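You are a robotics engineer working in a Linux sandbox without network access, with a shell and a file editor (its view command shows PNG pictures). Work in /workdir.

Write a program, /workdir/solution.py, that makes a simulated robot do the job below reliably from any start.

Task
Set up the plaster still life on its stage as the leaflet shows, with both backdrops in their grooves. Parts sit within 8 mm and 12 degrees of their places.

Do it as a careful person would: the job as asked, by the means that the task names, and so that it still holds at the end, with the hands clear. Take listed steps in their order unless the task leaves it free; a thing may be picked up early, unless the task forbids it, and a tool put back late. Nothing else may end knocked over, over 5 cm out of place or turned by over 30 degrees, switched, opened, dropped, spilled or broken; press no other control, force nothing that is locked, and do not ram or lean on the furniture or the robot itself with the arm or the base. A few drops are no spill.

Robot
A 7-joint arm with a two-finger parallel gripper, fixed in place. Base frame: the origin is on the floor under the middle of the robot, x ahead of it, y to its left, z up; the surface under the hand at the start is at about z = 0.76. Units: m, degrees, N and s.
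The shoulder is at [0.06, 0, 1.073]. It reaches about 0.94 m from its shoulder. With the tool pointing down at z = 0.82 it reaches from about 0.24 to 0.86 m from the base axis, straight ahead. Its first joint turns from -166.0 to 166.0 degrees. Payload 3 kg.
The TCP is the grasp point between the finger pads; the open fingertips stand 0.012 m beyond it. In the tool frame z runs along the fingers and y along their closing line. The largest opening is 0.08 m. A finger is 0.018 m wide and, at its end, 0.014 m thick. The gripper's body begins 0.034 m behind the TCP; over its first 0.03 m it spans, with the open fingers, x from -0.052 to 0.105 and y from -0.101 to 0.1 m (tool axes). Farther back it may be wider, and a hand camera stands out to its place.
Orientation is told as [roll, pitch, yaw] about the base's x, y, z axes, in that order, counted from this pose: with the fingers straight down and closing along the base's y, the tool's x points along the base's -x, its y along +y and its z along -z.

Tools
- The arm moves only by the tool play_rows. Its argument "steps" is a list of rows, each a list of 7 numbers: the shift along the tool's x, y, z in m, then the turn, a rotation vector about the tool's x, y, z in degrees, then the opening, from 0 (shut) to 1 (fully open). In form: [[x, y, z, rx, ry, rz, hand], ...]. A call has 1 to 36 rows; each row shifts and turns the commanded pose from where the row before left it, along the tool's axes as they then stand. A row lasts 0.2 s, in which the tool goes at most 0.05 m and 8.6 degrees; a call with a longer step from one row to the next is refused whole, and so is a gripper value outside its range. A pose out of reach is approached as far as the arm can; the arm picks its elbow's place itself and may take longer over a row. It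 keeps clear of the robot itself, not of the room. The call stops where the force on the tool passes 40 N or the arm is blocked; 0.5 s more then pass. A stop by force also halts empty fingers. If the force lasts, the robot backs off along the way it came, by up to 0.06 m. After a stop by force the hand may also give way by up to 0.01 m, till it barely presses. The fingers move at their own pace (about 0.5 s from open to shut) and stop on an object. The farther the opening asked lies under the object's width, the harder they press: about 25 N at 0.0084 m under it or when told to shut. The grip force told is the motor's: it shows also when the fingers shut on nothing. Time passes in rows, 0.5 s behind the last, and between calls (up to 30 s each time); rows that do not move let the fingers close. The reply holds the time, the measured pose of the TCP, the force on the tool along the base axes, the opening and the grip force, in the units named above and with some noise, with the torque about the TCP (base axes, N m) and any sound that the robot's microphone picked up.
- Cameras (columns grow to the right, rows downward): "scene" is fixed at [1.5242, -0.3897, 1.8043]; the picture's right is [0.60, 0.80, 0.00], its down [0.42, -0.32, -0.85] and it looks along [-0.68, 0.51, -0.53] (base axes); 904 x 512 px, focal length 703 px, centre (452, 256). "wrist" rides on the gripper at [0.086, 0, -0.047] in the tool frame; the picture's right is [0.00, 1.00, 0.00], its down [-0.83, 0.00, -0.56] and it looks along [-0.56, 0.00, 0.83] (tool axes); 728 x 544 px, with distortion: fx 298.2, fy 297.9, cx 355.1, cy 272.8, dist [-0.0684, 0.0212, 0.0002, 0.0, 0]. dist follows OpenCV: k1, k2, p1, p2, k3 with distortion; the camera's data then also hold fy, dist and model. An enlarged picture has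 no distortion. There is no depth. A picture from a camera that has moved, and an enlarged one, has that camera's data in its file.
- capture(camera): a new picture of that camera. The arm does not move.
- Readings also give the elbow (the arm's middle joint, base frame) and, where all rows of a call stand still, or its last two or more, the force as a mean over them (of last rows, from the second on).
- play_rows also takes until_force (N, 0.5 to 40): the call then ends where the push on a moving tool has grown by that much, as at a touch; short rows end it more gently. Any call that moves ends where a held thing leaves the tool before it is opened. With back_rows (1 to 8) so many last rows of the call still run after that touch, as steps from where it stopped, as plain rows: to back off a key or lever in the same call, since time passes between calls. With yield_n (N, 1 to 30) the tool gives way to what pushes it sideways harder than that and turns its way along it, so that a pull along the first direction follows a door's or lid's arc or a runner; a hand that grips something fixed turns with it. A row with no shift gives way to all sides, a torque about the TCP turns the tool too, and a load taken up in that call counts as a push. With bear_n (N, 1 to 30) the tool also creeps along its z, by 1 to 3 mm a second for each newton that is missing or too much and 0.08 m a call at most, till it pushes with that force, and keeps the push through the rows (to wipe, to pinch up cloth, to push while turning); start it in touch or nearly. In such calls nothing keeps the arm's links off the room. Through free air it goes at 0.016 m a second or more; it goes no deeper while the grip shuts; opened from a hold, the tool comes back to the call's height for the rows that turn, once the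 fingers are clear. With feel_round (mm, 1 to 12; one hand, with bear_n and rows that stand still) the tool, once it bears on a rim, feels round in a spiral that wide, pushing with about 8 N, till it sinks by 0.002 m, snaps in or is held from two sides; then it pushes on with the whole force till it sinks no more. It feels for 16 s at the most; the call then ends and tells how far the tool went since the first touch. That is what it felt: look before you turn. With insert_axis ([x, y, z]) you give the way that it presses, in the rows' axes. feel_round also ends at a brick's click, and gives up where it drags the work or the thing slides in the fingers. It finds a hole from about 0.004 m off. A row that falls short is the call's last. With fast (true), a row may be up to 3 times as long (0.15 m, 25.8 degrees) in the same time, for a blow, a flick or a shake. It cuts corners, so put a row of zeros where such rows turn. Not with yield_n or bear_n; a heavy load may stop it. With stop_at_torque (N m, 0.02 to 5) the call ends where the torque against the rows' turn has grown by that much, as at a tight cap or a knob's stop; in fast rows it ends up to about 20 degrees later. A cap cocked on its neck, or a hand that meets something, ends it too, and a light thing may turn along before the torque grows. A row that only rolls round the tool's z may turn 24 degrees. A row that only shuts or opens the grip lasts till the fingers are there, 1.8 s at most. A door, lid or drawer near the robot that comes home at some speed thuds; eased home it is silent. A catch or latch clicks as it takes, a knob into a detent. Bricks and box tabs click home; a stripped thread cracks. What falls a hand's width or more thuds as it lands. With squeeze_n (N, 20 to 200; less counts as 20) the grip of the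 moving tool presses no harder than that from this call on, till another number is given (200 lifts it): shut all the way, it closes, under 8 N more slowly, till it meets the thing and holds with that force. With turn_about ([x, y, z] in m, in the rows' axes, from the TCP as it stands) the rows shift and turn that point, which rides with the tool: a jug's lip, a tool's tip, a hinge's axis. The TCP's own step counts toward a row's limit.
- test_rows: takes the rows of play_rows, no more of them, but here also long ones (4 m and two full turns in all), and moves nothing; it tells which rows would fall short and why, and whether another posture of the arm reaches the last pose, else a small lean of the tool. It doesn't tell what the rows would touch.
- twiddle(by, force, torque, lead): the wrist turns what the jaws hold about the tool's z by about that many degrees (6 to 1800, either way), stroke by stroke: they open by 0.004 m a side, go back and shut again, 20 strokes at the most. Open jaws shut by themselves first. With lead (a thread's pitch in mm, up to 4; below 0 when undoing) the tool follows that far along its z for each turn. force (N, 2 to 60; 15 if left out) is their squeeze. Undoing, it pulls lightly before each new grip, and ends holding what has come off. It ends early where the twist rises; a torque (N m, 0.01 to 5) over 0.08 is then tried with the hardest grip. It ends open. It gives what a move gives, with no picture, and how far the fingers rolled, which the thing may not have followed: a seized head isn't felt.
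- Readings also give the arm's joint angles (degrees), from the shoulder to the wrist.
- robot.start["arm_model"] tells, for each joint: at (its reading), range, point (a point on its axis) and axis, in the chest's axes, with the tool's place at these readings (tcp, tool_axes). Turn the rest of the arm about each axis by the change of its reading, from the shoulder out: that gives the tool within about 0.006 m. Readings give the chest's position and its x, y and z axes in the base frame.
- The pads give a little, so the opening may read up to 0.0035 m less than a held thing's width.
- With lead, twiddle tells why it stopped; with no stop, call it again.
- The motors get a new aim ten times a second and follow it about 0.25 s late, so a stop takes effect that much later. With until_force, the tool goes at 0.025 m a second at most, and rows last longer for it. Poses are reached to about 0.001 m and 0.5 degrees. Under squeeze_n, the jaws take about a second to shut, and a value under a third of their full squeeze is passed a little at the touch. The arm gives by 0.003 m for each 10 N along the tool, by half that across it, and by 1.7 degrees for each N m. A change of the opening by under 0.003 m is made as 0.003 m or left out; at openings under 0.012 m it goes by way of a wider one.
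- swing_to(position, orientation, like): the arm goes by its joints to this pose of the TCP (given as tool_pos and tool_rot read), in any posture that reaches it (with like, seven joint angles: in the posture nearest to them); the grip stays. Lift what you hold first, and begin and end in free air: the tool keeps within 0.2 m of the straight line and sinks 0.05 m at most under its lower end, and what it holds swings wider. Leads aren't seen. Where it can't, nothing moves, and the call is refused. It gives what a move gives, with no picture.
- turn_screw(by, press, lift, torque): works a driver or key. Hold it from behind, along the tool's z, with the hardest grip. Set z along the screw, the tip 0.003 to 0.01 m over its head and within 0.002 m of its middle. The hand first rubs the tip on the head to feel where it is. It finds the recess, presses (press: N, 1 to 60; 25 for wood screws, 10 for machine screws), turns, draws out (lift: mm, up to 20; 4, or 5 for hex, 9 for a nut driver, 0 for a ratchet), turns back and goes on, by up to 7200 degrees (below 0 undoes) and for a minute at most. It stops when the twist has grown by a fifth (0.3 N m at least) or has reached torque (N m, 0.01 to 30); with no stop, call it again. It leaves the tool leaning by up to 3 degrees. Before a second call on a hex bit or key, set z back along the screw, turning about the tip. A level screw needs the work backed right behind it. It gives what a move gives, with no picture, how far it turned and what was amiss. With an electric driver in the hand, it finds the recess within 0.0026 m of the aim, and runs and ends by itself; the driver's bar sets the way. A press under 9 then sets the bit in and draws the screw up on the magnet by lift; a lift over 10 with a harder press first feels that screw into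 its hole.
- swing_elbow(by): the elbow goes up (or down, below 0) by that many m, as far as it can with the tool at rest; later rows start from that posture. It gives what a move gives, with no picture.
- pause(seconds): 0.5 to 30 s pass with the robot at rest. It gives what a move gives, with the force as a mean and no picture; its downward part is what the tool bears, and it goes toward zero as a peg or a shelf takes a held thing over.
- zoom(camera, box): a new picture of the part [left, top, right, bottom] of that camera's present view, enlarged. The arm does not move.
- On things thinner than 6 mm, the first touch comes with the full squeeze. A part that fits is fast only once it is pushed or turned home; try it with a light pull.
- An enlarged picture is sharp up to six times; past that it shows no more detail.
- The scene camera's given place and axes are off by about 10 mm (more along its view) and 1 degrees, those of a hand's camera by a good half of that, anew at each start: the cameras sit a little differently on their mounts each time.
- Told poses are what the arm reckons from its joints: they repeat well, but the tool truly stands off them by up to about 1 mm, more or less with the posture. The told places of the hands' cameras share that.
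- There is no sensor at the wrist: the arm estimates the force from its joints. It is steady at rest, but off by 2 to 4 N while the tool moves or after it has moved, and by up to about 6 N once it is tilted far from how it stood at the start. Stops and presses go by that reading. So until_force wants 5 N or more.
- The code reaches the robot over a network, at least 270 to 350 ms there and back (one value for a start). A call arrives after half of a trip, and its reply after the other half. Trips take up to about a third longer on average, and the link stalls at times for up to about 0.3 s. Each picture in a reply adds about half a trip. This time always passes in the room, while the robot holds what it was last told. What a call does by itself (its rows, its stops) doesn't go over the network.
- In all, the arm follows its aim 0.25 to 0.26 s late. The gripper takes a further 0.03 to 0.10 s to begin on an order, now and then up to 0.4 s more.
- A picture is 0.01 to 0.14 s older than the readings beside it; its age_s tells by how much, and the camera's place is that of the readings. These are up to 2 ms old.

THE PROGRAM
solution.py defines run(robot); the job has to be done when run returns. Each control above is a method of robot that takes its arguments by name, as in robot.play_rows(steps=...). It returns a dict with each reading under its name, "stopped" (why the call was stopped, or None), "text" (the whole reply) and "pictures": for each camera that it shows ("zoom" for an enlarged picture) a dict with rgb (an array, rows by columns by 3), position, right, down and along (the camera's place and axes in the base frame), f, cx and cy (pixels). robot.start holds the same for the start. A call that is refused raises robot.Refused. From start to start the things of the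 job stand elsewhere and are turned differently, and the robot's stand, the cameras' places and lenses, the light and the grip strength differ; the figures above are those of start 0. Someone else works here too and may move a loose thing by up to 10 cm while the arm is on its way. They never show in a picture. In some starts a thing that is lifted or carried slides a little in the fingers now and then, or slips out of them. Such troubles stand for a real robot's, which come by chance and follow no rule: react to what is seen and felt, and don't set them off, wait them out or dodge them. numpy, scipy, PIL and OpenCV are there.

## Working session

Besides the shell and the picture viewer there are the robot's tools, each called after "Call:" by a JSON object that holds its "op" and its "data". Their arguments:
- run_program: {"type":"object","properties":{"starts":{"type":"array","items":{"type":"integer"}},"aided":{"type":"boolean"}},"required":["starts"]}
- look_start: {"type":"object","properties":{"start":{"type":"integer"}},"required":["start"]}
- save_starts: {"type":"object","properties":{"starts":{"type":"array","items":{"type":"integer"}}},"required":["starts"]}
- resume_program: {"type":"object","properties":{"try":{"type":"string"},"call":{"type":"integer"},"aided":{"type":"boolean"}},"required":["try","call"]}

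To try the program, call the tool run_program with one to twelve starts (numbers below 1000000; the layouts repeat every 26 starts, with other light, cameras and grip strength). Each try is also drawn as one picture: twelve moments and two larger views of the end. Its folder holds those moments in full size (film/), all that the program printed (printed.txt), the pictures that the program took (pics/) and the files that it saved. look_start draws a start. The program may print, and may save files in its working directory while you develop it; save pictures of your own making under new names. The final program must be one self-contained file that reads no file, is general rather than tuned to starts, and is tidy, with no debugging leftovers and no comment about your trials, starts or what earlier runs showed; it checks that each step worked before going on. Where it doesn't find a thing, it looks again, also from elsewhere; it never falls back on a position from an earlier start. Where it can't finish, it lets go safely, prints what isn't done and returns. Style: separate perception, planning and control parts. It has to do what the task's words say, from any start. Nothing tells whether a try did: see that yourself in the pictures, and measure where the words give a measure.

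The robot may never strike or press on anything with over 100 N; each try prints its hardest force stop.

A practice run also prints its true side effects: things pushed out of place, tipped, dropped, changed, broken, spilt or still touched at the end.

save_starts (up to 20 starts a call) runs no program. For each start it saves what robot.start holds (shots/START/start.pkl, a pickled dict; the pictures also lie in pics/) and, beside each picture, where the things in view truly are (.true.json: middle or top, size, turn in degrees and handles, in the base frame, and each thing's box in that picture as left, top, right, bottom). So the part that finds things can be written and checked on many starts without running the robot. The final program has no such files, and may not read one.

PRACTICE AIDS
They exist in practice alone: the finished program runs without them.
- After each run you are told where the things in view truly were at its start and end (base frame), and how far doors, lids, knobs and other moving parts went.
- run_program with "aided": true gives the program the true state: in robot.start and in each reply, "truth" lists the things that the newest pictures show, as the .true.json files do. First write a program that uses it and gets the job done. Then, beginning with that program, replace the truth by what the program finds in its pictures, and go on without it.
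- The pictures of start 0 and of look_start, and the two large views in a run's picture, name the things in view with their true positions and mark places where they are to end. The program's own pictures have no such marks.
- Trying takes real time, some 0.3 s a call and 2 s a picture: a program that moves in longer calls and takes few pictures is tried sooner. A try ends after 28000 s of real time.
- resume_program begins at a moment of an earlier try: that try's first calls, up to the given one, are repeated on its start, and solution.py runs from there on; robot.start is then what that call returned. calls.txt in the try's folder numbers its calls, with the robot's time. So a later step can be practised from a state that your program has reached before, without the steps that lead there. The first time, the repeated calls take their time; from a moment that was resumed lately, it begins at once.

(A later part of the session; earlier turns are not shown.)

```bash
cd /workdir; cat src/40_kinematics.py src/45_room.py src/50_grasps.py
```

```text
# ======================================================================================
# Planning: the arm's kinematics
# ======================================================================================

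STRETCHED_ELBOW = 32.0


class Kinematics:
    """Forward and inverse kinematics of the arm, for many poses at once."""

    def __init__(self, start):
        model = start["arm_model"]
        chest = pose(np.array(start["chest axes"]).T, start["chest position"])
        self.at = np.array(model["at"])
        self.low, self.high = np.array(model["range"]).T
        self.points = apply(chest, model["point"])
        self.axes = unit(np.array(model["axis"]) @ chest[:3, :3].T)
        tool_axes = Rotation.from_matrix(np.array(model["tool_axes"]).T).as_matrix()
        self.tool = chest @ pose(tool_axes, model["tcp"])
        self.shoulder = self.points[1]
        self.cross = np.array([np.cross(np.eye(3), a) for a in self.axes])

    def forward(self, q):
        """Tool poses, joint points and joint axes for joint angles (n, 7)."""
        angle = np.radians(np.atleast_2d(q) - self.at)
        R, p = np.tile(np.eye(3), (len(angle), 1, 1)), np.zeros((len(angle), 3))
        points, axes = [], []
        for i, K in enumerate(self.cross):
            points.append(R @ self.points[i] + p)
            axes.append(R @ self.axes[i])
            sin, cos = np.sin(angle[:, i, None, None]), np.cos(angle[:, i, None, None])
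            R = R @ (np.eye(3) + sin * K + (1 - cos) * (K @ K))
            p = points[-1] - R @ self.points[i]
        return pose(R, p) @ self.tool, np.stack(points, 1), np.stack(axes, 1)

    def _first_guess(self, T):
        out = T[:, :3, 3] - 0.2 * T[:, :3, 2] - self.shoulder
        q = np.tile([0.0, 20.0, 0.0, 100.0, 0.0, 60.0, 0.0], (len(T), 1))
        q[:, 0] = np.degrees(np.arctan2(out[:, 1], out[:, 0]))
        rest = np.swapaxes(self.forward(q)[0][:, :3, :3], 1, 2) @ T[:, :3, :3]
        q[:, 6] = np.degrees(np.arctan2(rest[:, 1, 0] - rest[:, 0, 1], rest[:, 0, 0] + rest[:, 1, 1]))
        return q

    def solve(self, T, guess=None):
        """Elbow-up joint angles for the poses, and the degrees to spare at the tightest joint.

        The spare is negative where a pose is out of reach."""
        T = T.reshape(-1, 4, 4)
        q = self._first_guess(T) if guess is None else np.array(np.broadcast_to(guess, (len(T), 7)))
        low, high = self.low.copy(), self.high
        low[3] = STRETCHED_ELBOW
        for step in range(24):
            now, points, axes = self.forward(q)
            spin = Rotation.from_matrix(T[:, :3, :3] @ np.swapaxes(now[:, :3, :3], 1, 2)).as_rotvec()
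            error = np.hstack([T[:, :3, 3] - now[:, :3, 3], 0.3 * spin])[..., None]
            Jt = np.concatenate([np.cross(axes, now[:, None, :3, 3] - points), 0.3 * axes], 2)
            J = np.swapaxes(Jt, 1, 2)
            wish = np.zeros((len(T), 7, 1))
            if step < 16:
                wish[:, 2, 0] = -0.5 * np.radians(q[:, 2])
            dq = wish + Jt @ np.linalg.solve(J @ Jt + 2e-4 * np.eye(6), error - J @ wish)
            dq = np.degrees(dq[..., 0])
            q += dq * np.minimum(1, 25 / np.maximum(np.abs(dq).max(1, keepdims=True), 1e-9))
            q[:, :6] = np.clip(q[:, :6], low[:6], high[:6])
        middle = (low[6] + high[6]) / 2
        if guess is None:
            q[:, 6] = middle + wrapped(q[:, 6] - middle)
        spare = np.minimum(q - low, high - q).min(1)
        miss = np.linalg.norm(error[..., 0], axis=1)
        return q, np.where(miss < 0.001, spare, -1000 * miss)


# ======================================================================================
# Planning: room to move
# ======================================================================================

FAR = 0.04


class Shape:
    """A body for clearance checks: boxes that fill it, and points along its edges."""

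    def __init__(self, blocks=Blocks(), points=()):
        self.blocks, self.points = blocks, np.reshape(points, (-1, 3))

    def __add__(self, other):
        return Shape(self.blocks + other.blocks, np.vstack([self.points, other.points]))

    def moved(self, T):
        return Shape(self.blocks.moved(T), apply(T, self.points))

    def clearance(self, T, world):
        """The gap to the world with this body at each of the poses; FAR at the most."""
        low, high = self.points.min(0) - FAR, self.points.max(0) + FAR
        gaps = [np.zeros(0)]
        for first in range(0, len(T), 200):
            poses = T[first:first + 200]
            local = apply(inverse(poses), world.points)
            near = np.all((local > low) & (local < high), -1)
            gap = np.full(near.shape, FAR)
            gap[near] = self.blocks.distance(local[near])
            gaps.append(np.minimum(gap.min(1, initial=FAR), world.blocks.distance(apply(poses, self.points)).min(1)))
        return np.concatenate(gaps)


def edge_points(vertices):
    return np.vstack([vertices, Outline(None, 0.008).add_solid(vertices).rows[:, :3]])


def boxy_shape(blocks):
    return Shape(blocks, np.vstack([edge_points(corners) for corners in blocks.corners().reshape(-1, 8, 3)]))


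def hand_shape(opening):
    blocks = hand_blocks(opening)
    return Shape(blocks, blocks.corners())


PART_CORES = {"cube": span((-24, 24), (-24, 24), (-24, 24)), "tube": span((-16, 16), (-16, 16), (-34, 34)),
              "cone": span((-9, 9), (-9, 9), (-40, 0)), "ball": span((-14, 14), (-14, 14), (-14, 14)),
              "prism": span((-15, 15), (-18, 18), (-26, 26))}
SHAPES = {"stage": boxy_shape(STAGE), "board": boxy_shape(BOARD), "leaflet": boxy_shape(LEAFLET),
          **{name: boxy_shape(Blocks(np.eye(4), backdrop.half)) for name, backdrop in BACKDROPS.items()},
          **{name: Shape(PART_CORES[name], edge_points(VERTICES[name])) for name in PARTS}}
TABLE_TOP = Shape(span((-3000, 3000), (-3000, 3000), (0, TABLE * 1000)))
UNSEEN = TABLE_TOP.moved(pose(None, 0.27 * UP))
ARM_RADIUS = 0.062


def arm_clearance(kinematics, q, world):
    """The gap between the world and the wrist and forearm, for joint angles (n, 7)."""
    T, joints, _ = kinematics.forward(q)
    elbow, wrist = joints[:, 3], joints[:, 5]
    centres = [apply(T, [0, 0, -0.2]), apply(T, [0, 0, -0.24])]
    centres = np.stack(centres + [wrist + share * (elbow - wrist) for share in (0, 0.15, 0.3, 0.5)], 1)
    return world.blocks.distance(centres).min(1) - ARM_RADIUS


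Held = namedtuple("Held", "name pose")
TABLE_CELLS = grid(np.arange(-1.1, 1.1, 0.02), np.arange(-1.1, 1.1, 0.02), [TABLE])


class Scene:
    """Where the things are, as last seen, and where the table has shown bare."""

    def __init__(self):
        self.poses = {}
        self.held = None
        self.bare = np.zeros(len(TABLE_CELLS), bool)

    def world(self, without=()):
        """All that is in the way. Till the leaflet is found, something as tall may stand anywhere."""
        ground = TABLE_TOP if "leaflet" in self.poses else UNSEEN
        return sum((SHAPES[name].moved(T) for name, T in self.poses.items() if name not in without), ground)

    def screens(self, without=()):
        """The boxes that may hide other things."""
        return self.world(("stage", "board", *without)).blocks[1:]

    def riders(self):
        """The things that stand on the stage."""
        to_stage = inverse(self.poses["stage"])
        return [name for name in PLACES if name in self.poses
                and np.all(np.abs(apply(to_stage, self.poses[name][:3, 3])[:2]) < STAGE.halves[0, :2])]

    def move_stage(self, T):
        shift = T @ inverse(self.poses["stage"])
        self.poses.update({name: shift @ self.poses[name] for name in self.riders()}, stage=T)

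    def table_margin(self, points):
        """How far inside the table's edges the points lie."""
        edges = ConvexHull(TABLE_CELLS[self.bare, :2]).equations
        return -(points[..., :2] @ edges[:, :2].T + edges[:, 2]).max(-1)

    def clutter(self):
        """Whatever else may stand on the table: posts where it has never shown bare."""
        cells = TABLE_CELLS[~self.bare]
        cells = cells[self.table_margin(cells) > 0.02]
        cells = cells[self.world().blocks[1:].distance(cells + 0.015 * UP) > 0.035]
        return Shape(points=[cells + height * UP for height in (0.01, 0.035, 0.06, 0.085)])


# ======================================================================================
# Planning: grasps
# ======================================================================================

DOWN = np.diag([-1.0, 1.0, -1.0])

# A grasp is the tool's pose in the thing's frame. Its pads touch where the thing is `width` thick;
# `span` is the most that the thing measures between the fingers.
Grasp = namedtuple("Grasp", "tool width span cost")


def pinch(point, tilt, back=0.0, spin=0.0):
    """The tool closing along y on a point, from above but tilted about y, and drawn back a little."""
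    return pose(turn(UP, spin) @ turn(EY, tilt) @ DOWN, point) @ pose(None, (0, 0, -back))


def cone_width(height):
    return 0.022 - 0.55 * height


def make_grasps():
    tilts = range(-70, 71, 10)
    grasps = {
        "cube": [Grasp(pinch((0, 0, 0), tilt, back), 0.048, 0.048, 40 * back)
                 for tilt in range(-40, 41, 10) for back in (0.008, 0.014)],
        "tube": [Grasp(pinch((0, 0, z), tilt), 0.042, 0.042, cost)
                 for tilt in tilts for z, cost in ((0.018, 0.0), (0.027, 0.6))],
        "prism": [Grasp(pinch((0, 0, z), tilt, spin=spin), width, width, cost + extra)
                  for tilt in tilts for z, cost in ((0.01, 0.0), (0.019, 0.6))
                  for spin, width, extra in ((0, 0.0416, 0.0), (90, 0.048, 1.5))],
        "cone": [Grasp(pinch((0, 0, z), tilt), cone_width(z - 0.012), cone_width(z - 0.016), cost)
                 for tilt in tilts for z, cost in ((-0.004, 0.0), (0.014, 0.5))],
        "ball": [Grasp(pinch((0, 0, 0), 0, back), 0.044, 0.044, 100 * back) for back in (0.002, 0.006)],
    }
    for name, backdrop in BACKDROPS.items():
        half_x, half_y, half_z = backdrop.half
        grasps[name] = [Grasp(pinch((x, 0, half_z - depth), tilt), 2 * half_y, 2 * half_y, 25 * abs(x) + cost)
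                        for x in np.linspace(-1, 1, 9) * (half_x - 0.016) for tilt in range(-50, 51, 10)
                        for depth, cost in ((0.018, 0.0), (0.011, 0.7))]
    return {name: sorted(each, key=lambda g: g.cost + 4 * g.tool[2, 2]) for name, each in grasps.items()}


def make_symmetries():
    """The turns that leave each thing looking the same."""
    def spins(step):
        return turn(UP, np.arange(0, 360, step))

    def with_flips(rotations):
        return np.concatenate([rotations, rotations @ turn(EX, 180)])

    leans = [turn(EX, a) @ turn(EY, b) for a in (-20, 0, 20) for b in range(-45, 46, 15)]
    rotations = {"cube": Rotation.create_group("O").as_matrix(), "tube": with_flips(spins(10)), "cone": spins(10),
                 "ball": np.concatenate([spins(10) @ lean for lean in leans]), "prism": with_flips(spins(60)),
                 **{name: spins(180) for name in BACKDROPS}}
    return {name: pose(R) for name, R in rotations.items()}


GRASPS = make_grasps()
SYMMETRIES = make_symmetries()
```

```bash
cd /workdir; cat src/55_planner.py src/60_arm.py
```

```text
# ======================================================================================
# Planning: stances, pushes, viewpoints and routes
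# ======================================================================================

FINGER_ROOM = 0.007
RELEASE_ROOM = 0.004
LEAST_GAP = 0.0025
LEAST_SPARE = 6.0
STEEPEST_TILT = 68.0
HOVER = 0.06
CRUISE_FLOOR = TABLE + 0.1
CRUISE_GAP = 0.018
EASY_COST = 5.0
CUBE_RUN_UPS = (0.066, 0.08, 0.094)

Stance = namedtuple("Stance", "cost tool joints")
Transfer = namedtuple("Transfer", "cost grasp pick target")
Push = namedtuple("Push", "cost tool joints opening end")
NO_STANCE = Stance(np.inf, None, None)


def way_out(T):
    """Upward, but between the open fingers."""
    y = T[..., :3, 1]
    return unit(UP - y[..., 2:] * y)


def tilt_of(T):
    return angle_between(T[..., :3, 2], -UP)


def cheapest(cost, q, q_now):
    """The number of the best choice, counting also how far the joints have to go."""
    return np.argmin(cost if q_now is None else cost + np.abs(q - q_now).sum(1) / 150)


def misplacement(name, T, goal):
    """How far (m) and how much turned (degrees) a thing is from a goal, or from one that looks the same."""
    goals = goal @ SYMMETRIES[name]
    distance, angle = pose_gap(T, goals)
    if name in ("tube", "cone"):
        angle = angle_between(T[:3, 2], goals[:, :3, 2])
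    return distance[0], 0.0 if name == "ball" else angle.min()


def fingertips_at(rotations, opening, point, inward, floor):
    """Tool poses whose fingertips, no lower than the floor, touch an upright face at a point."""
    tips = apply(pose(rotations), hand_blocks(opening)[[0, FINGER_BLOCKS // 2]].corners())
    depth = tips @ inward
    leading = (depth > depth.max(1, keepdims=True) - 0.001)[..., None]
    position = point - (tips * leading).sum(1) / leading.sum(1)
    position[:, 2] = floor - tips[..., 2].min(1)
    return pose(rotations, position)


class Planner:
    """Chooses what the arm can reach without touching anything that it shouldn't."""

    def __init__(self, kinematics, scene):
        self.kinematics, self.scene = kinematics, scene

    def outward(self, point):
        return unit((point - self.kinematics.shoulder) * [1, 1, 0])

    def surroundings(self, *without):
        return self.scene.world(without), self.scene.clutter()

    def rate(self, T, opening, surroundings, thing):
        """The cost (infinite if impossible) of lowering the hand to each pose at a thing; and the joint angles."""
        world, clutter = surroundings
        cost, q = np.full(len(T), np.inf), np.zeros((len(T), 7))
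        hand = hand_shape(opening)
        k = np.flatnonzero(tilt_of(T) < STEEPEST_TILT)
        k = k[hand.clearance(T[k], world) > LEAST_GAP]
        if not len(k):
            return cost, q
        q[k], spare = self.kinematics.solve(T[k])
        spare = np.minimum(spare, self.kinematics.solve(shifted(T[k], HOVER * UP), q[k])[1])
        way = [shifted(T[k], height * way_out(T[k])) for height in np.linspace(0, HOVER, 4)]
        gap = np.min([hand.clearance(poses, world) for poses in way] + [arm_clearance(self.kinematics, q[k], world)], 0)
        own = np.min([hand.clearance(poses, thing) for poses in way], 0)
        cost[k] = (8 * ramp(gap, 0.014, 0.0) ** 2 + 6 * ramp(spare, 35, 0) ** 2 + (tilt_of(T[k]) / 40) ** 2
                   + 3 * ramp(own, RELEASE_ROOM, 0.0) + 8 * ramp(hand.clearance(T[k], clutter), 0.012, -0.005))
        cost[k[(gap < LEAST_GAP) | (spare < LEAST_SPARE) | (own < 0.0015)]] = np.inf
        return cost, q

    def stance(self, name, T, grasp, room, surroundings, q_now=None):
        """The best of the tool's poses that have this grasp on a thing at T."""
        tools = T @ SYMMETRIES[name] @ grasp.tool
        cost, q = self.rate(tools, grasp.span + 2 * room, surroundings, SHAPES[name].moved(T))
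        k = cheapest(cost, q, q_now)
        return Stance(cost[k], tools[k], q[k])

    def transfer(self, name, source, targets, q_now):
        """The best way to take a thing at the source to one of the targets (pose, cost), or None."""
        around = self.surroundings(name)
        best = Transfer(np.inf, None, None, None)
        for grasp in GRASPS[name]:
            if grasp.cost < best.cost:
                pick = self.stance(name, source, grasp, FINGER_ROOM, around, q_now)
                for target, extra in targets:
                    cost = grasp.cost + pick.cost + extra
                    if cost < best.cost:
                        cost += self.stance(name, target, grasp, RELEASE_ROOM, around).cost
                        best = Transfer(cost, grasp, pick, target) if cost < best.cost else best
        return best if best.grasp else None

    def targets(self, name):
        """Where to set a thing down on the stage, with costs. The cube stops short: it is pushed from there."""
        goal = self.scene.poses["stage"] @ PLACES[name]
        if name == "cube":
            starts = [goal @ pose(None, -run_up * EY) for run_up in CUBE_RUN_UPS]
            return [(T, 30 * (run_up - CUBE_RUN_UPS[0]) + self.cube_push(T, goal).cost)
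                    for T, run_up in zip(starts, CUBE_RUN_UPS)]
        if name in RESTS_ON:
            base = RESTS_ON[name]
            off = self.scene.poses[base][:3, 3] - (self.scene.poses["stage"] @ PLACES[base])[:3, 3]
            goal = shifted(goal, off * [1, 1, 0] * (1.0 if name == "ball" else 0.6))
        return [(goal, 0.0)]

    def rests(self, name, attitudes):
        """Free places on the cast board to set a part down in these attitudes, with costs."""
        board = self.scene.poses["board"]
        spots = apply(board, grid(np.linspace(-0.115, 0.065, 7), [-0.05, -0.025, 0.0], [0]))
        room = self.scene.screens([name]).distance(spots + 0.03 * UP)
        chosen = []
        for k in np.argsort(-np.minimum(room, 0.12) + 0.1 * np.linalg.norm(spots - board[:3, 3], axis=1)):
            if room[k] > 0.045 and all(np.linalg.norm(spots[k] - spots[j]) > 0.055 for j in chosen):
                chosen.append(k)
        return [(pose(R, spots[k] - (VERTICES[name] @ R.T)[:, 2].min() * UP), 0.0)
                for k in chosen[:3] for R in attitudes]

    def push(self, name, T, touches, way, opening, standoff, q_now=None):
        """The best of the touching poses from which to push a thing at T along the way."""
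        around = self.surroundings(name)
        starts, ends = shifted(touches, -standoff * unit(way)), shifted(touches, way)
        cost, q = self.rate(starts, opening, around, SHAPES[name].moved(T))
        cost += self.rate(ends, opening, around, SHAPES[name].moved(shifted(T, way + standoff * unit(way))))[0]
        k = cheapest(cost, q, q_now)
        return Push(cost[k] / 2, starts[k], q[k], opening, ends[k])

    def cube_push(self, T, goal, q_now=None):
        """Pushing the cube to the goal by its front, with the flat back of an open finger."""
        normal = goal[:3, 1]
        way = (goal[:3, 3] - T[:3, 3]) * [1, 1, 0]
        tilts = goal[:3, :3] @ turn(EY, np.arange(-40, 41, 10))
        rotations = np.concatenate([tilts @ DOWN, tilts @ DOWN @ turn(UP, 180)])
        touches = fingertips_at(rotations, FULL_OPENING, T[:3, 3] - 0.024 * normal, normal, STAGE_TOP + 0.034)
        return self.push("cube", T, touches, way, FULL_OPENING, 0.007, q_now)

    def is_easy(self, names):
        """Whether the arm can set all these things on the stage with ease, one after the other."""
        trial = Planner(self.kinematics, deepcopy(self.scene))
        for name in names:
            around, targets = trial.surroundings(name), trial.targets(name)
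            if not any(extra < EASY_COST and trial.stance(name, T, grasp, RELEASE_ROOM, around).cost < EASY_COST
                       for T, extra in targets for grasp in GRASPS[name]):
                return False
            trial.scene.poses[name] = trial.scene.poses["stage"] @ PLACES[name]
        return True

    def stage_wish(self, names):
        """How the stage should be shifted toward the robot for setting these things on it; None if not at all."""
        stage = self.scene.poses["stage"]
        trial = Planner(self.kinematics, deepcopy(self.scene))
        trial.scene.bare[:] = True
        trial.scene.poses = {name: self.scene.poses[name] for name in ["stage", "leaflet"] + self.scene.riders()}
        for nearer in np.arange(0, 0.15, 0.012):
            shift = -nearer * self.outward(stage[:3, 3])
            trial.scene.move_stage(shifted(stage, shift))
            if trial.is_easy(names):
                return shift * (1 + 0.004 / nearer) if nearer else None
        return None

    def stage_push(self, wish):
        """A push on the stage's side, through its middle, that shifts it as near to the wish as can be."""
        stage = self.scene.poses["stage"]
        outward = self.outward(stage[:3, 3])
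        world, clutter = self.surroundings("stage", *self.scene.riders())
        others = Shape(world.blocks[1:], np.vstack([world.points, clutter.points]))
        least_gap = min(0.004, SHAPES["stage"].clearance(stage[None], others)[0] - 0.001)
        leans = turn(np.cross(outward, UP), np.arange(0, 61, 15))
        rotations = np.concatenate([lean @ turn(UP, np.arange(0, 360, 20)) @ DOWN for lean in leans])
        best = Push(np.inf, None, None, 0.0, None)
        for side, slant in grid(np.arange(4) * 90, [-22, -11, 0, 11, 22]):
            normal, direction = (stage[:3, :3] @ turn(UP, side + angle) @ EX for angle in (0, slant))
            lengths = np.linspace(1, 0.3, 5) * min(0.05, 0.8 * (wish @ outward) / min(direction @ outward, -1e-6))
            ends = shifted(stage, lengths[:, None] * direction)
            fine = ((SHAPES["stage"].clearance(ends, others) > least_gap)
                    & (self.scene.table_margin(ends[:, :3, 3]) > 0.07))
            if direction @ outward > -0.3 or not fine.any():
                continue
            way = lengths[fine][0] * direction
            point = stage[:3, 3] - direction * STAGE.halves[0, int(side) // 90 % 2] / (direction @ normal)
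            push = self.push("stage", stage, fingertips_at(rotations, 0.0, point, normal, TABLE + 0.006), way, 0.0, 0.014)
            cost = push.cost + 200 * (np.linalg.norm(wish - way) - way @ -outward)
            best = push._replace(cost=cost) if cost < best.cost else best
        return best

    def viewpoint(self, camera, points, direction, distance, q_now, body, roll=None):
        """A stance whose camera looks at the points from about that direction."""
        target, world, screens = points.mean(0), self.scene.world(), self.scene.screens()
        points = points[screens.distance(points) > 0]
        poses, costs = [], []
        for lean, farther in grid([0, 0.3, 0.7], [0, 0.06, 0.14]):
            sight = unit(unit(direction) + lean * self.outward(target))
            eye = target - (distance + farther) * sight
            hidden = screens.crossed(eye, points).sum() / max(len(points), 1)
            for pitch in (0, -12, -22):
                axes = turn(sight, np.arange(0, 360, 15)) @ axes_from_z(sight, [0.6, 0.8, 0]) @ turn(EX, pitch)
                poses.append(pose(axes, eye) @ inverse(camera.mount))
                costs.append(np.full(len(axes), 600 * lean + 1500 * farther - pitch + 300 * hidden))
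        T = np.concatenate(poses)
        q, spare = self.kinematics.solve(T)
        cost = np.concatenate(costs) + np.abs(q - q_now) @ [1, 1, 1, 1, 1, 1, 0.5]
        if roll is not None:
            cost += 3 * np.abs(q[:, 6] - roll)
        free = ((spare > 12) & (tilt_of(T) < STEEPEST_TILT) & (body.clearance(T, world) > 0.025)
                & (arm_clearance(self.kinematics, q, world) > 0.02)
                & (apply(T, body.points)[..., 2].min(1) > CRUISE_FLOOR))
        k = np.argmin(np.where(free, cost, np.inf))
        return Stance(cost[k], T[k], q[k]) if free[k] else NO_STANCE

    def route(self, start, q_start, goal, q_goal, body):
        """The legs (up, across, down) of a free way for the body between two poses, or None."""
        world = self.scene.world()
        share = np.linspace(0, 1, 40)[:, None]
        joints = q_start + share * (q_goal - q_start)
        direct = pose(self.kinematics.forward(joints)[0][:, :3, :3], (1 - share) * start[:3, 3] + share * goal[:3, 3])
        direct[0], direct[-1] = start, goal
        choices = grid(np.arange(0, 0.26, 0.02), [0, 0.04, 0.1, -0.04], [0, 0.3])
        choices = choices[np.argsort(np.abs(choices) @ [1, 0.7, 0.05])]
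        if pose_gap(start, goal)[1] < 20 and np.linalg.norm(goal[:2, 3] - start[:2, 3]) < 0.03:
            direct = pose(Slerp([0, 1], Rotation.from_matrix([start[:3, :3], goal[:3, :3]]))(share[:, 0]).as_matrix(),
                          direct[:, :3, 3])
            choices = np.vstack([[-1, 0, 0], choices])
        lowest = apply(direct, body.points)[..., 2].min(1, keepdims=True)
        end_gaps = body.clearance(direct[[0, -1]], world) - 0.003
        end_spare = min(0.0, self.kinematics.solve(direct[[0, -1]], joints[[0, -1]])[1].min() - 3)
        for extra, bow, pull in choices:
            lift = np.maximum(CRUISE_FLOOR + extra - lowest, 0)
            across = shifted(direct, lift * UP - self.outward(direct[:, :3, 3]) * (bow * np.sin(np.pi * share) + pull * lift))
            legs = [between(start, across[0], 0.01, 5), across, between(across[-1], goal, 0.01, 5)]
            path = np.concatenate(legs)
            from_ends = np.linalg.norm((path[:, None, :3, 3] - direct[[0, -1], :3, 3]) * [1, 1, 0], axis=2)
            if np.any(body.clearance(path, world) < np.minimum((end_gaps + 0.25 * from_ends).min(1), CRUISE_GAP)):
                continue
            guess = np.concatenate([[q_start] * len(legs[0]), joints, [q_goal] * len(legs[2])])
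            q, spare = self.kinematics.solve(path, guess)
            if spare.min() >= end_spare and arm_clearance(self.kinematics, q, world).min() > 0:
                return legs
        return None


# ======================================================================================
# Control: the arm
# ======================================================================================

ROWS_PER_CALL = 36
BRISK, STEADY, SLOW, CREEP = 0.036, 0.02, 0.008, 0.0012
DEGREES_PER_METRE = 220.0
GUARD_FORCE, TOUCH_FORCE = 11.0, 6.0


class Setback(Exception):
    """A step did not go as planned."""


def tool_pose(reply):
    return pose(Rotation.from_euler("xyz", reply["tool_rot"], degrees=True).as_matrix() @ DOWN, reply["tool_pos"])


def paced(start, path, step):
    """Poses along the path, one for each row, that speed up to the step and slow down again."""
    path = np.concatenate([start[None], np.reshape(path, (-1, 4, 4))])
    distance, angle = pose_gap(path[:-1], path[1:])
    along = np.concatenate([[0], np.cumsum(np.maximum(distance, angle / DEGREES_PER_METRE) + 1e-9)])
    n = int(np.ceil(along[-1] / step)) + 2 * (along[-1] > SLOW)
    speeds = np.minimum(np.minimum(np.arange(1, n + 1), np.arange(n, 0, -1)), 2)
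    marks = np.minimum(np.cumsum(speeds) / speeds.sum() * along[-1], along[-1])
    return pose(Slerp(along, Rotation.from_matrix(path[:, :3, :3]))(marks).as_matrix(),
                np.stack([np.interp(marks, along, p) for p in path[:, :3, 3].T], 1))


class Arm:
    """Moves the tool through poses in the base frame, and keeps the latest readings."""

    def __init__(self, robot):
        self.robot = robot
        self.hand = 1.0
        self._note(robot.start)

    def _note(self, reply):
        self.reply = reply
        self.tool, self.joints = tool_pose(reply), np.array(reply["joint angles"], float)
        self.opening, self.force = reply["finger_gap"], np.array(reply["ft_force"], float)

    def play(self, poses, **options):
        """One row for each pose; gives the reason if the arm was stopped on the way."""
        steps = inverse(np.concatenate([self.tool[None], poses[:-1]])) @ poses
        turns = Rotation.from_matrix(steps[:, :3, :3]).as_rotvec(degrees=True)
        rows = np.column_stack([steps[:, :3, 3], turns, np.full(len(steps), self.hand)]).tolist()
        for first in range(0, len(rows), ROWS_PER_CALL):
            self._note(self.robot.play_rows(steps=rows[first:first + ROWS_PER_CALL], **options))
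            if self.reply["stopped"]:
                return self.reply["stopped"]
        return None

    def follow(self, legs, step, **options):
        """Goes along the legs of a way, with one step or one for each leg; gives the reason if it was stopped."""
        poses = [self.tool[None]]
        for leg, leg_step in zip(legs, np.resize(step, len(legs))):
            poses.append(paced(poses[-1][-1], leg, leg_step))
        return self.play(np.concatenate(poses[1:]), **options)

    def move(self, legs, step, **options):
        """Goes along a way that should be free."""
        stopped = self.follow(legs, step, **options)
        if stopped:
            raise Setback(f"the arm was stopped: {stopped}")

    def settle(self, T, distance=0.0006, angle=0.15):
        """Goes the last bit to a pose, till the readings agree with it."""
        for _ in range(2):
            if np.all(np.array(pose_gap(self.tool, T)) < [distance, angle]):
                return
            self.play(np.concatenate([paced(self.tool, T, SLOW), [T, T]]))

    def set_opening(self, opening, **options):
        self.hand = float(np.clip(opening / FULL_OPENING, 0, 1))
        self.play(np.array([self.tool] * 3), **options)


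class Eyes:
    """Takes pictures with the hand camera."""

    def __init__(self, robot, arm):
        self.robot, self.arm = robot, arm
        self.camera = Camera(robot.start["pictures"]["wrist"], arm.tool)

    def wide(self):
        picture = self.robot.capture(camera="wrist")["pictures"]["wrist"]
        return View(picture, self.camera, self.arm.tool, self.arm.opening)

    def close(self, points, border=0.01):
        """An enlarged picture that takes in the points, as far as they are in view."""
        camera = self.camera
        local = apply(inverse(self.arm.tool @ camera.mount @ camera.error), points)
        depth = np.maximum(local[:, 2:], 0.01)
        pixels, margin = camera.centre + camera.f * local[:, :2] / depth, camera.f * border / depth
        low = np.clip((pixels - margin).min(0), 0, camera.size)
        high = np.clip((pixels + margin).max(0), 0, camera.size)
        size = camera.size * np.clip(((high - low) / camera.size).max(), 1 / 5, 0.99)
        corner = np.clip((low + high - size) / 2, 0, camera.size - size)
        box = [int(value) for value in (*corner, *(corner + size))]
        picture = self.robot.zoom(camera="wrist", box=box)["pictures"]["zoom"]
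        return View(picture, camera, self.arm.tool, self.arm.opening)


class Mover:
    """Takes the hand, and what it holds, along free routes."""

    def __init__(self, arm, planner):
        self.arm, self.planner, self.scene = arm, planner, planner.scene

    def body(self):
        hand, held = hand_shape(self.arm.opening), self.scene.held
        return hand + SHAPES[held.name].moved(held.pose) if held else hand

    def _route(self, stance, height):
        goal = shifted(stance.tool, height * way_out(stance.tool))
        q_goal = self.planner.kinematics.solve(goal, stance.joints)[0][0]
        return self.planner.route(self.arm.tool, self.arm.joints, goal, q_goal, self.body())

    def go(self, stance, height=0.0, stop_above=False):
        """Goes to a height above a stance, or only to where the way down to it begins."""
        legs = self._route(stance, height)
        if legs is None:
            raise Setback("there is no free route")
        self.arm.move(legs[:2] if stop_above else legs, [STEADY, BRISK, STEADY])

    def face(self, camera, points, direction, distance, roll=None):
        """Brings the camera to look at the points; tells whether that could be done."""
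        stance = self.planner.viewpoint(camera, points, direction, distance, self.arm.joints, self.body(), roll)
        legs = None if stance.tool is None else self._route(stance, 0.0)
        if legs is not None:
            self.arm.move(legs, [STEADY, BRISK, STEADY])
        return legs is not None

    def slide(self, T, step=SLOW, **options):
        """Goes straight to a pose near the things, and gives up if it meets anything."""
        self.arm.move([between(self.arm.tool, T, 0.01, 5)], step, until_force=GUARD_FORCE, **options)

    def rise(self, height, step=SLOW):
        self.arm.move([shifted(self.arm.tool, height * way_out(self.arm.tool))], step)
```

```bash
cd /workdir; cat src/70_lookout.py
```

```text
# ======================================================================================
# Looking about: keeps the scene up to date
# ======================================================================================

STAGE_SUPPORT, BOARD_SUPPORT, LEAFLET_SUPPORT, BACKDROP_SUPPORT, PART_SUPPORT = 0.33, 0.2, 0.22, 0.22, 0.42

# How the camera leans (outward, sideways), how far off it is and how the wrist is turned.
CALIBRATION_VIEWS = ((0.9, 0.0, 0.45, 0), (0.55, 0.45, 0.36, 70), (0.5, -0.45, 0.36, -80),
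                     (0.1, 0.0, 0.3, -170), (0.3, 0.4, 0.3, -120))
SEARCH_LEANS = ((0.0, 0.5), (0.4, 0.0), (0.0, -0.5), (-0.15, 0.0))
CLOSE_LEANS = ((0.2, 0.45), (0.2, -0.45))


class Lookout:
    """Moves the camera about, and puts what it finds into the scene."""

    def __init__(self, eyes, mover):
        self.eyes, self.mover, self.camera = eyes, mover, eyes.camera
        self.planner, self.scene = mover.planner, mover.scene

    def points_of(self, name):
        return apply(self.scene.poses[name], SHAPES[name].points[::7])

    def screens(self, *without):
        screens, held = self.scene.screens(without), self.scene.held
        return screens + SHAPES[held.name].blocks.moved(self.mover.arm.tool @ held.pose) if held else screens

    def sight(self, point, out, side):
        outward = self.planner.outward(point)
        return out * outward + side * np.cross(UP, outward) - UP

    def views_of(self, points, leans, distance, border):
        """Enlarged pictures of the points, from as many of these sides as can be reached."""
        views = []
        for out, side in leans:
            if self.mover.face(self.camera, points, self.sight(points.mean(0), out, side), distance):
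                views.append(self.eyes.close(points, border))
        if not views:
            raise Setback("there is no place to look from")
        return views

    def overviews(self, azimuths):
        """Wide pictures from high up, toward each of these sides in turn."""
        for azimuth in azimuths:
            way = turn(UP, azimuth) @ EX
            if self.mover.face(self.camera, (0.62 * way + TABLE * UP)[None], 0.25 * way - UP, 0.66, roll=0):
                yield self.eyes.wide()

    def note_table(self, views):
        for view in views:
            near = np.linalg.norm(TABLE_CELLS - view.eye, axis=1) < 1.0
            self.scene.bare[near] |= shows_cloth(view, TABLE_CELLS[near])
        self.scene.bare |= self.scene.world().blocks[1:].distance(TABLE_CELLS) < 0.002

    def survey(self):
        """Finds the stage, the leaflet and the cast board with its backdrops, and calibrates the camera."""
        views = []
        for view in self.overviews((75, 30, 52, 0, -45, 120, -95, 160)):
            views.append(view)
            if len(views) < 2:
                continue
            gauge_colours(self.camera, views[0])
            stage, support = find_stage(views)
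            if support < STAGE_SUPPORT:
                continue
            gauge_colours_on_stage(self.camera, stage, views)
            leaflet, leaflet_support = find_leaflet(views)
            board, board_support = find_board(views, BACKDROPS)
            trace("overview", support, leaflet_support, board_support)
            if leaflet_support > LEAFLET_SUPPORT and board_support > BOARD_SUPPORT / 2:
                break
        else:
            raise Setback("the stage, the cast board and the leaflet were not all found")
        self.scene.poses.update(stage=stage, leaflet=leaflet, board=board)
        self.scene.poses.update({name: board @ backdrop.on_board for name, backdrop in BACKDROPS.items()})
        self.calibrate()
        self.scene.poses["leaflet"] = fit_poses(OUTLINES["leaflet"], leaflet, views, COARSE, ON_LEVEL)[0]
        self.scene.poses["board"] = find_board(views, BACKDROPS)[0]
        self.note_table(views)
        self.search_parts(self.examine_board(list(BACKDROPS), SEARCH_LEANS, 0.3))

    def calibrate(self):
        for _ in range(3):
            stage, points, views = self.scene.poses["stage"], self.points_of("stage"), []
            for out, side, distance, roll in CALIBRATION_VIEWS:
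                if self.mover.face(self.camera, points, self.sight(stage[:3, 3], out, side), distance, roll):
                    views.append(self.eyes.close(points, 0.02))
            stage, support = calibrate(self.camera, stage, views)
            trace("calibration", support, len(views), self.camera.error[:3, 3] * 1000)
            if support > 0.55:
                self.scene.poses["stage"] = stage
                gauge_colours_on_stage(self.camera, stage, views)
                self.note_table(views)
                return
            self.camera.error = np.eye(4)
            self.search_stage()
        raise Setback("the camera could not be calibrated")

    def check_stage(self):
        """Whether the stage shows near where it was, from where the hand is now."""
        stage, screens = self.scene.poses["stage"], self.screens()
        view = self.eyes.close(self.points_of("stage"))
        T, support = best_fit(OUTLINES["stage"], stage @ jolts(0.004), [view], FINE + (0.001,), ON_LEVEL, screens)
        trace("stage", support, (T - stage)[:2, 3] * 1000, wrapped(yaw_of(T) - yaw_of(stage)))
        if support > STAGE_SUPPORT:
            self.scene.move_stage(T)
        return support > STAGE_SUPPORT

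    def search_stage(self):
        """Looks for the stage round where it was, then all over."""
        points = self.points_of("stage")
        for attempt in range(2):
            if attempt == 0:
                views = self.views_of(points, ((0.25, 0.2), (0.25, -0.2)), 0.42, 0.11)
            else:
                views = list(self.overviews((75, 40, 5)))
            stage = self.scene.poses["stage"]
            T, support = find_stage(views, self.screens(*self.scene.riders()), near=stage)
            trace("stage search", support, (T - stage)[:2, 3] * 1000)
            if support > STAGE_SUPPORT:
                self.scene.move_stage(T)
                if "leaflet" in self.scene.poses:
                    self.note_table(views)
                return
        raise Setback("the stage was not found")

    def examine_board(self, standing, leans, radius):
        """Measures the cast board and the backdrops that stand in it; gives the views."""
        poses = self.scene.poses
        points = apply(poses["board"], ring(radius, 0.04, 12) * [1, 0.8, 1])
        views = self.views_of(points, leans, 0.42, 0.0)
        board, support = best_fit(board_outlines(standing), poses["board"] @ jolts(0.01), views, COARSE, ON_LEVEL)
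        if support < BOARD_SUPPORT:
            views += list(self.overviews((75, 35)))
            board, support = find_board(views, standing)
        if support < BOARD_SUPPORT:
            raise Setback("the cast board was not found")
        poses.update({name: board @ BACKDROPS[name].on_board for name in standing})
        poses["board"] = fit_poses(OUTLINES["board"], board, views, FINE, ON_LEVEL, self.screens())[0]
        for name in standing:
            slot = poses["board"] @ BACKDROPS[name].on_board
            T, seen = fit_backdrop(name, slot, views, self.screens(name))
            trace(name, seen, support, (inverse(slot) @ T)[:3, 3] * 1000)
            poses[name] = slot @ pose(None, (inverse(slot) @ T)[:3, 3] * EX)
        self.note_table(views)
        return views

    def search_parts(self, views, centre=None, radius=0.36):
        """Finds in the views the parts whose places are not known."""
        missing = [name for name in PARTS if name not in self.scene.poses
                   and not (self.scene.held and self.scene.held.name == name)]
        centre = self.scene.poses["board"][:3, 3] if centre is None else centre
        screens = self.screens("leaflet")
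        solids = self.scene.world().blocks
        if missing:
            spots = plaster_spots(views, centre, radius, screens, solids, len(missing) + 4)
            for name, (T, support) in find_parts(missing, spots, views, screens).items():
                trace("found", name, support, T[:3, 3])
                if support > PART_SUPPORT:
                    self.scene.poses[name] = T

    def hunt_part(self, name, near):
        """Looks for a part round a point, then round the board, the stage and the leaflet."""
        board, stage, leaflet = (self.scene.poses[thing][:3, 3] for thing in ("board", "stage", "leaflet"))
        places = [(near, 0.2)] if near is not None else []
        places += [(board, 0.3), (stage, 0.26), ((board + stage) / 2, 0.2), (leaflet, 0.26), (1.5 * board - 0.5 * stage, 0.2),
                   (1.7 * stage - 0.7 * board, 0.3)]
        for centre, radius in places:
            centre = np.append(centre[:2], BOARD_TOP)
            views = self.views_of(centre + ring(0.85 * radius, 0.02, 12), SEARCH_LEANS, 0.2 + 0.75 * radius, 0.0)
            self.note_table(views)
            self.search_parts(views, centre, 1.15 * radius)
            if name in self.scene.poses:
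                return
        raise Setback(f"the {name} was not found")

    def check_part(self, name, views=None, freedom=FREE):
        """Whether the part shows near where it was; by default from where the hand is now."""
        T = self.scene.poses[name]
        needed = PART_SUPPORT if views else 0.25
        views = views or [self.eyes.close(self.points_of(name), 0.025)]
        fit, support = follow_part(name, T, views, self.screens(name), freedom)
        trace("check", name, support, (fit - T)[:3, 3] * 1000, pose_gap(fit, T)[1])
        if support > needed:
            self.scene.poses[name] = fit
        return support > needed

    def examine_part(self, name):
        """Measures a part from close by, and looks for it if it isn't where it was."""
        near = None
        for _ in range(3):
            if name not in self.scene.poses:
                self.hunt_part(name, near)
            near = self.scene.poses[name][:3, 3]
            views = self.views_of(self.points_of(name), CLOSE_LEANS, 0.27, 0.07)
            if self.check_part(name, views):
                return
            del self.scene.poses[name]
            self.search_parts(views, near, 0.12)
        raise Setback(f"the {name} could not be made out")

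    def check_held(self):
        """Measures how the held part sits between the fingers."""
        name, held = self.scene.held
        view = self.eyes.close(apply(self.mover.arm.tool @ held, VERTICES[name]), 0.018)
        fit, support = follow_held_part(name, held, view)
        trace("held", name, support, (fit - held)[:3, 3] * 1000, pose_gap(fit, held)[1])
        if support > 0.3:
            self.scene.held = Held(name, fit)
```

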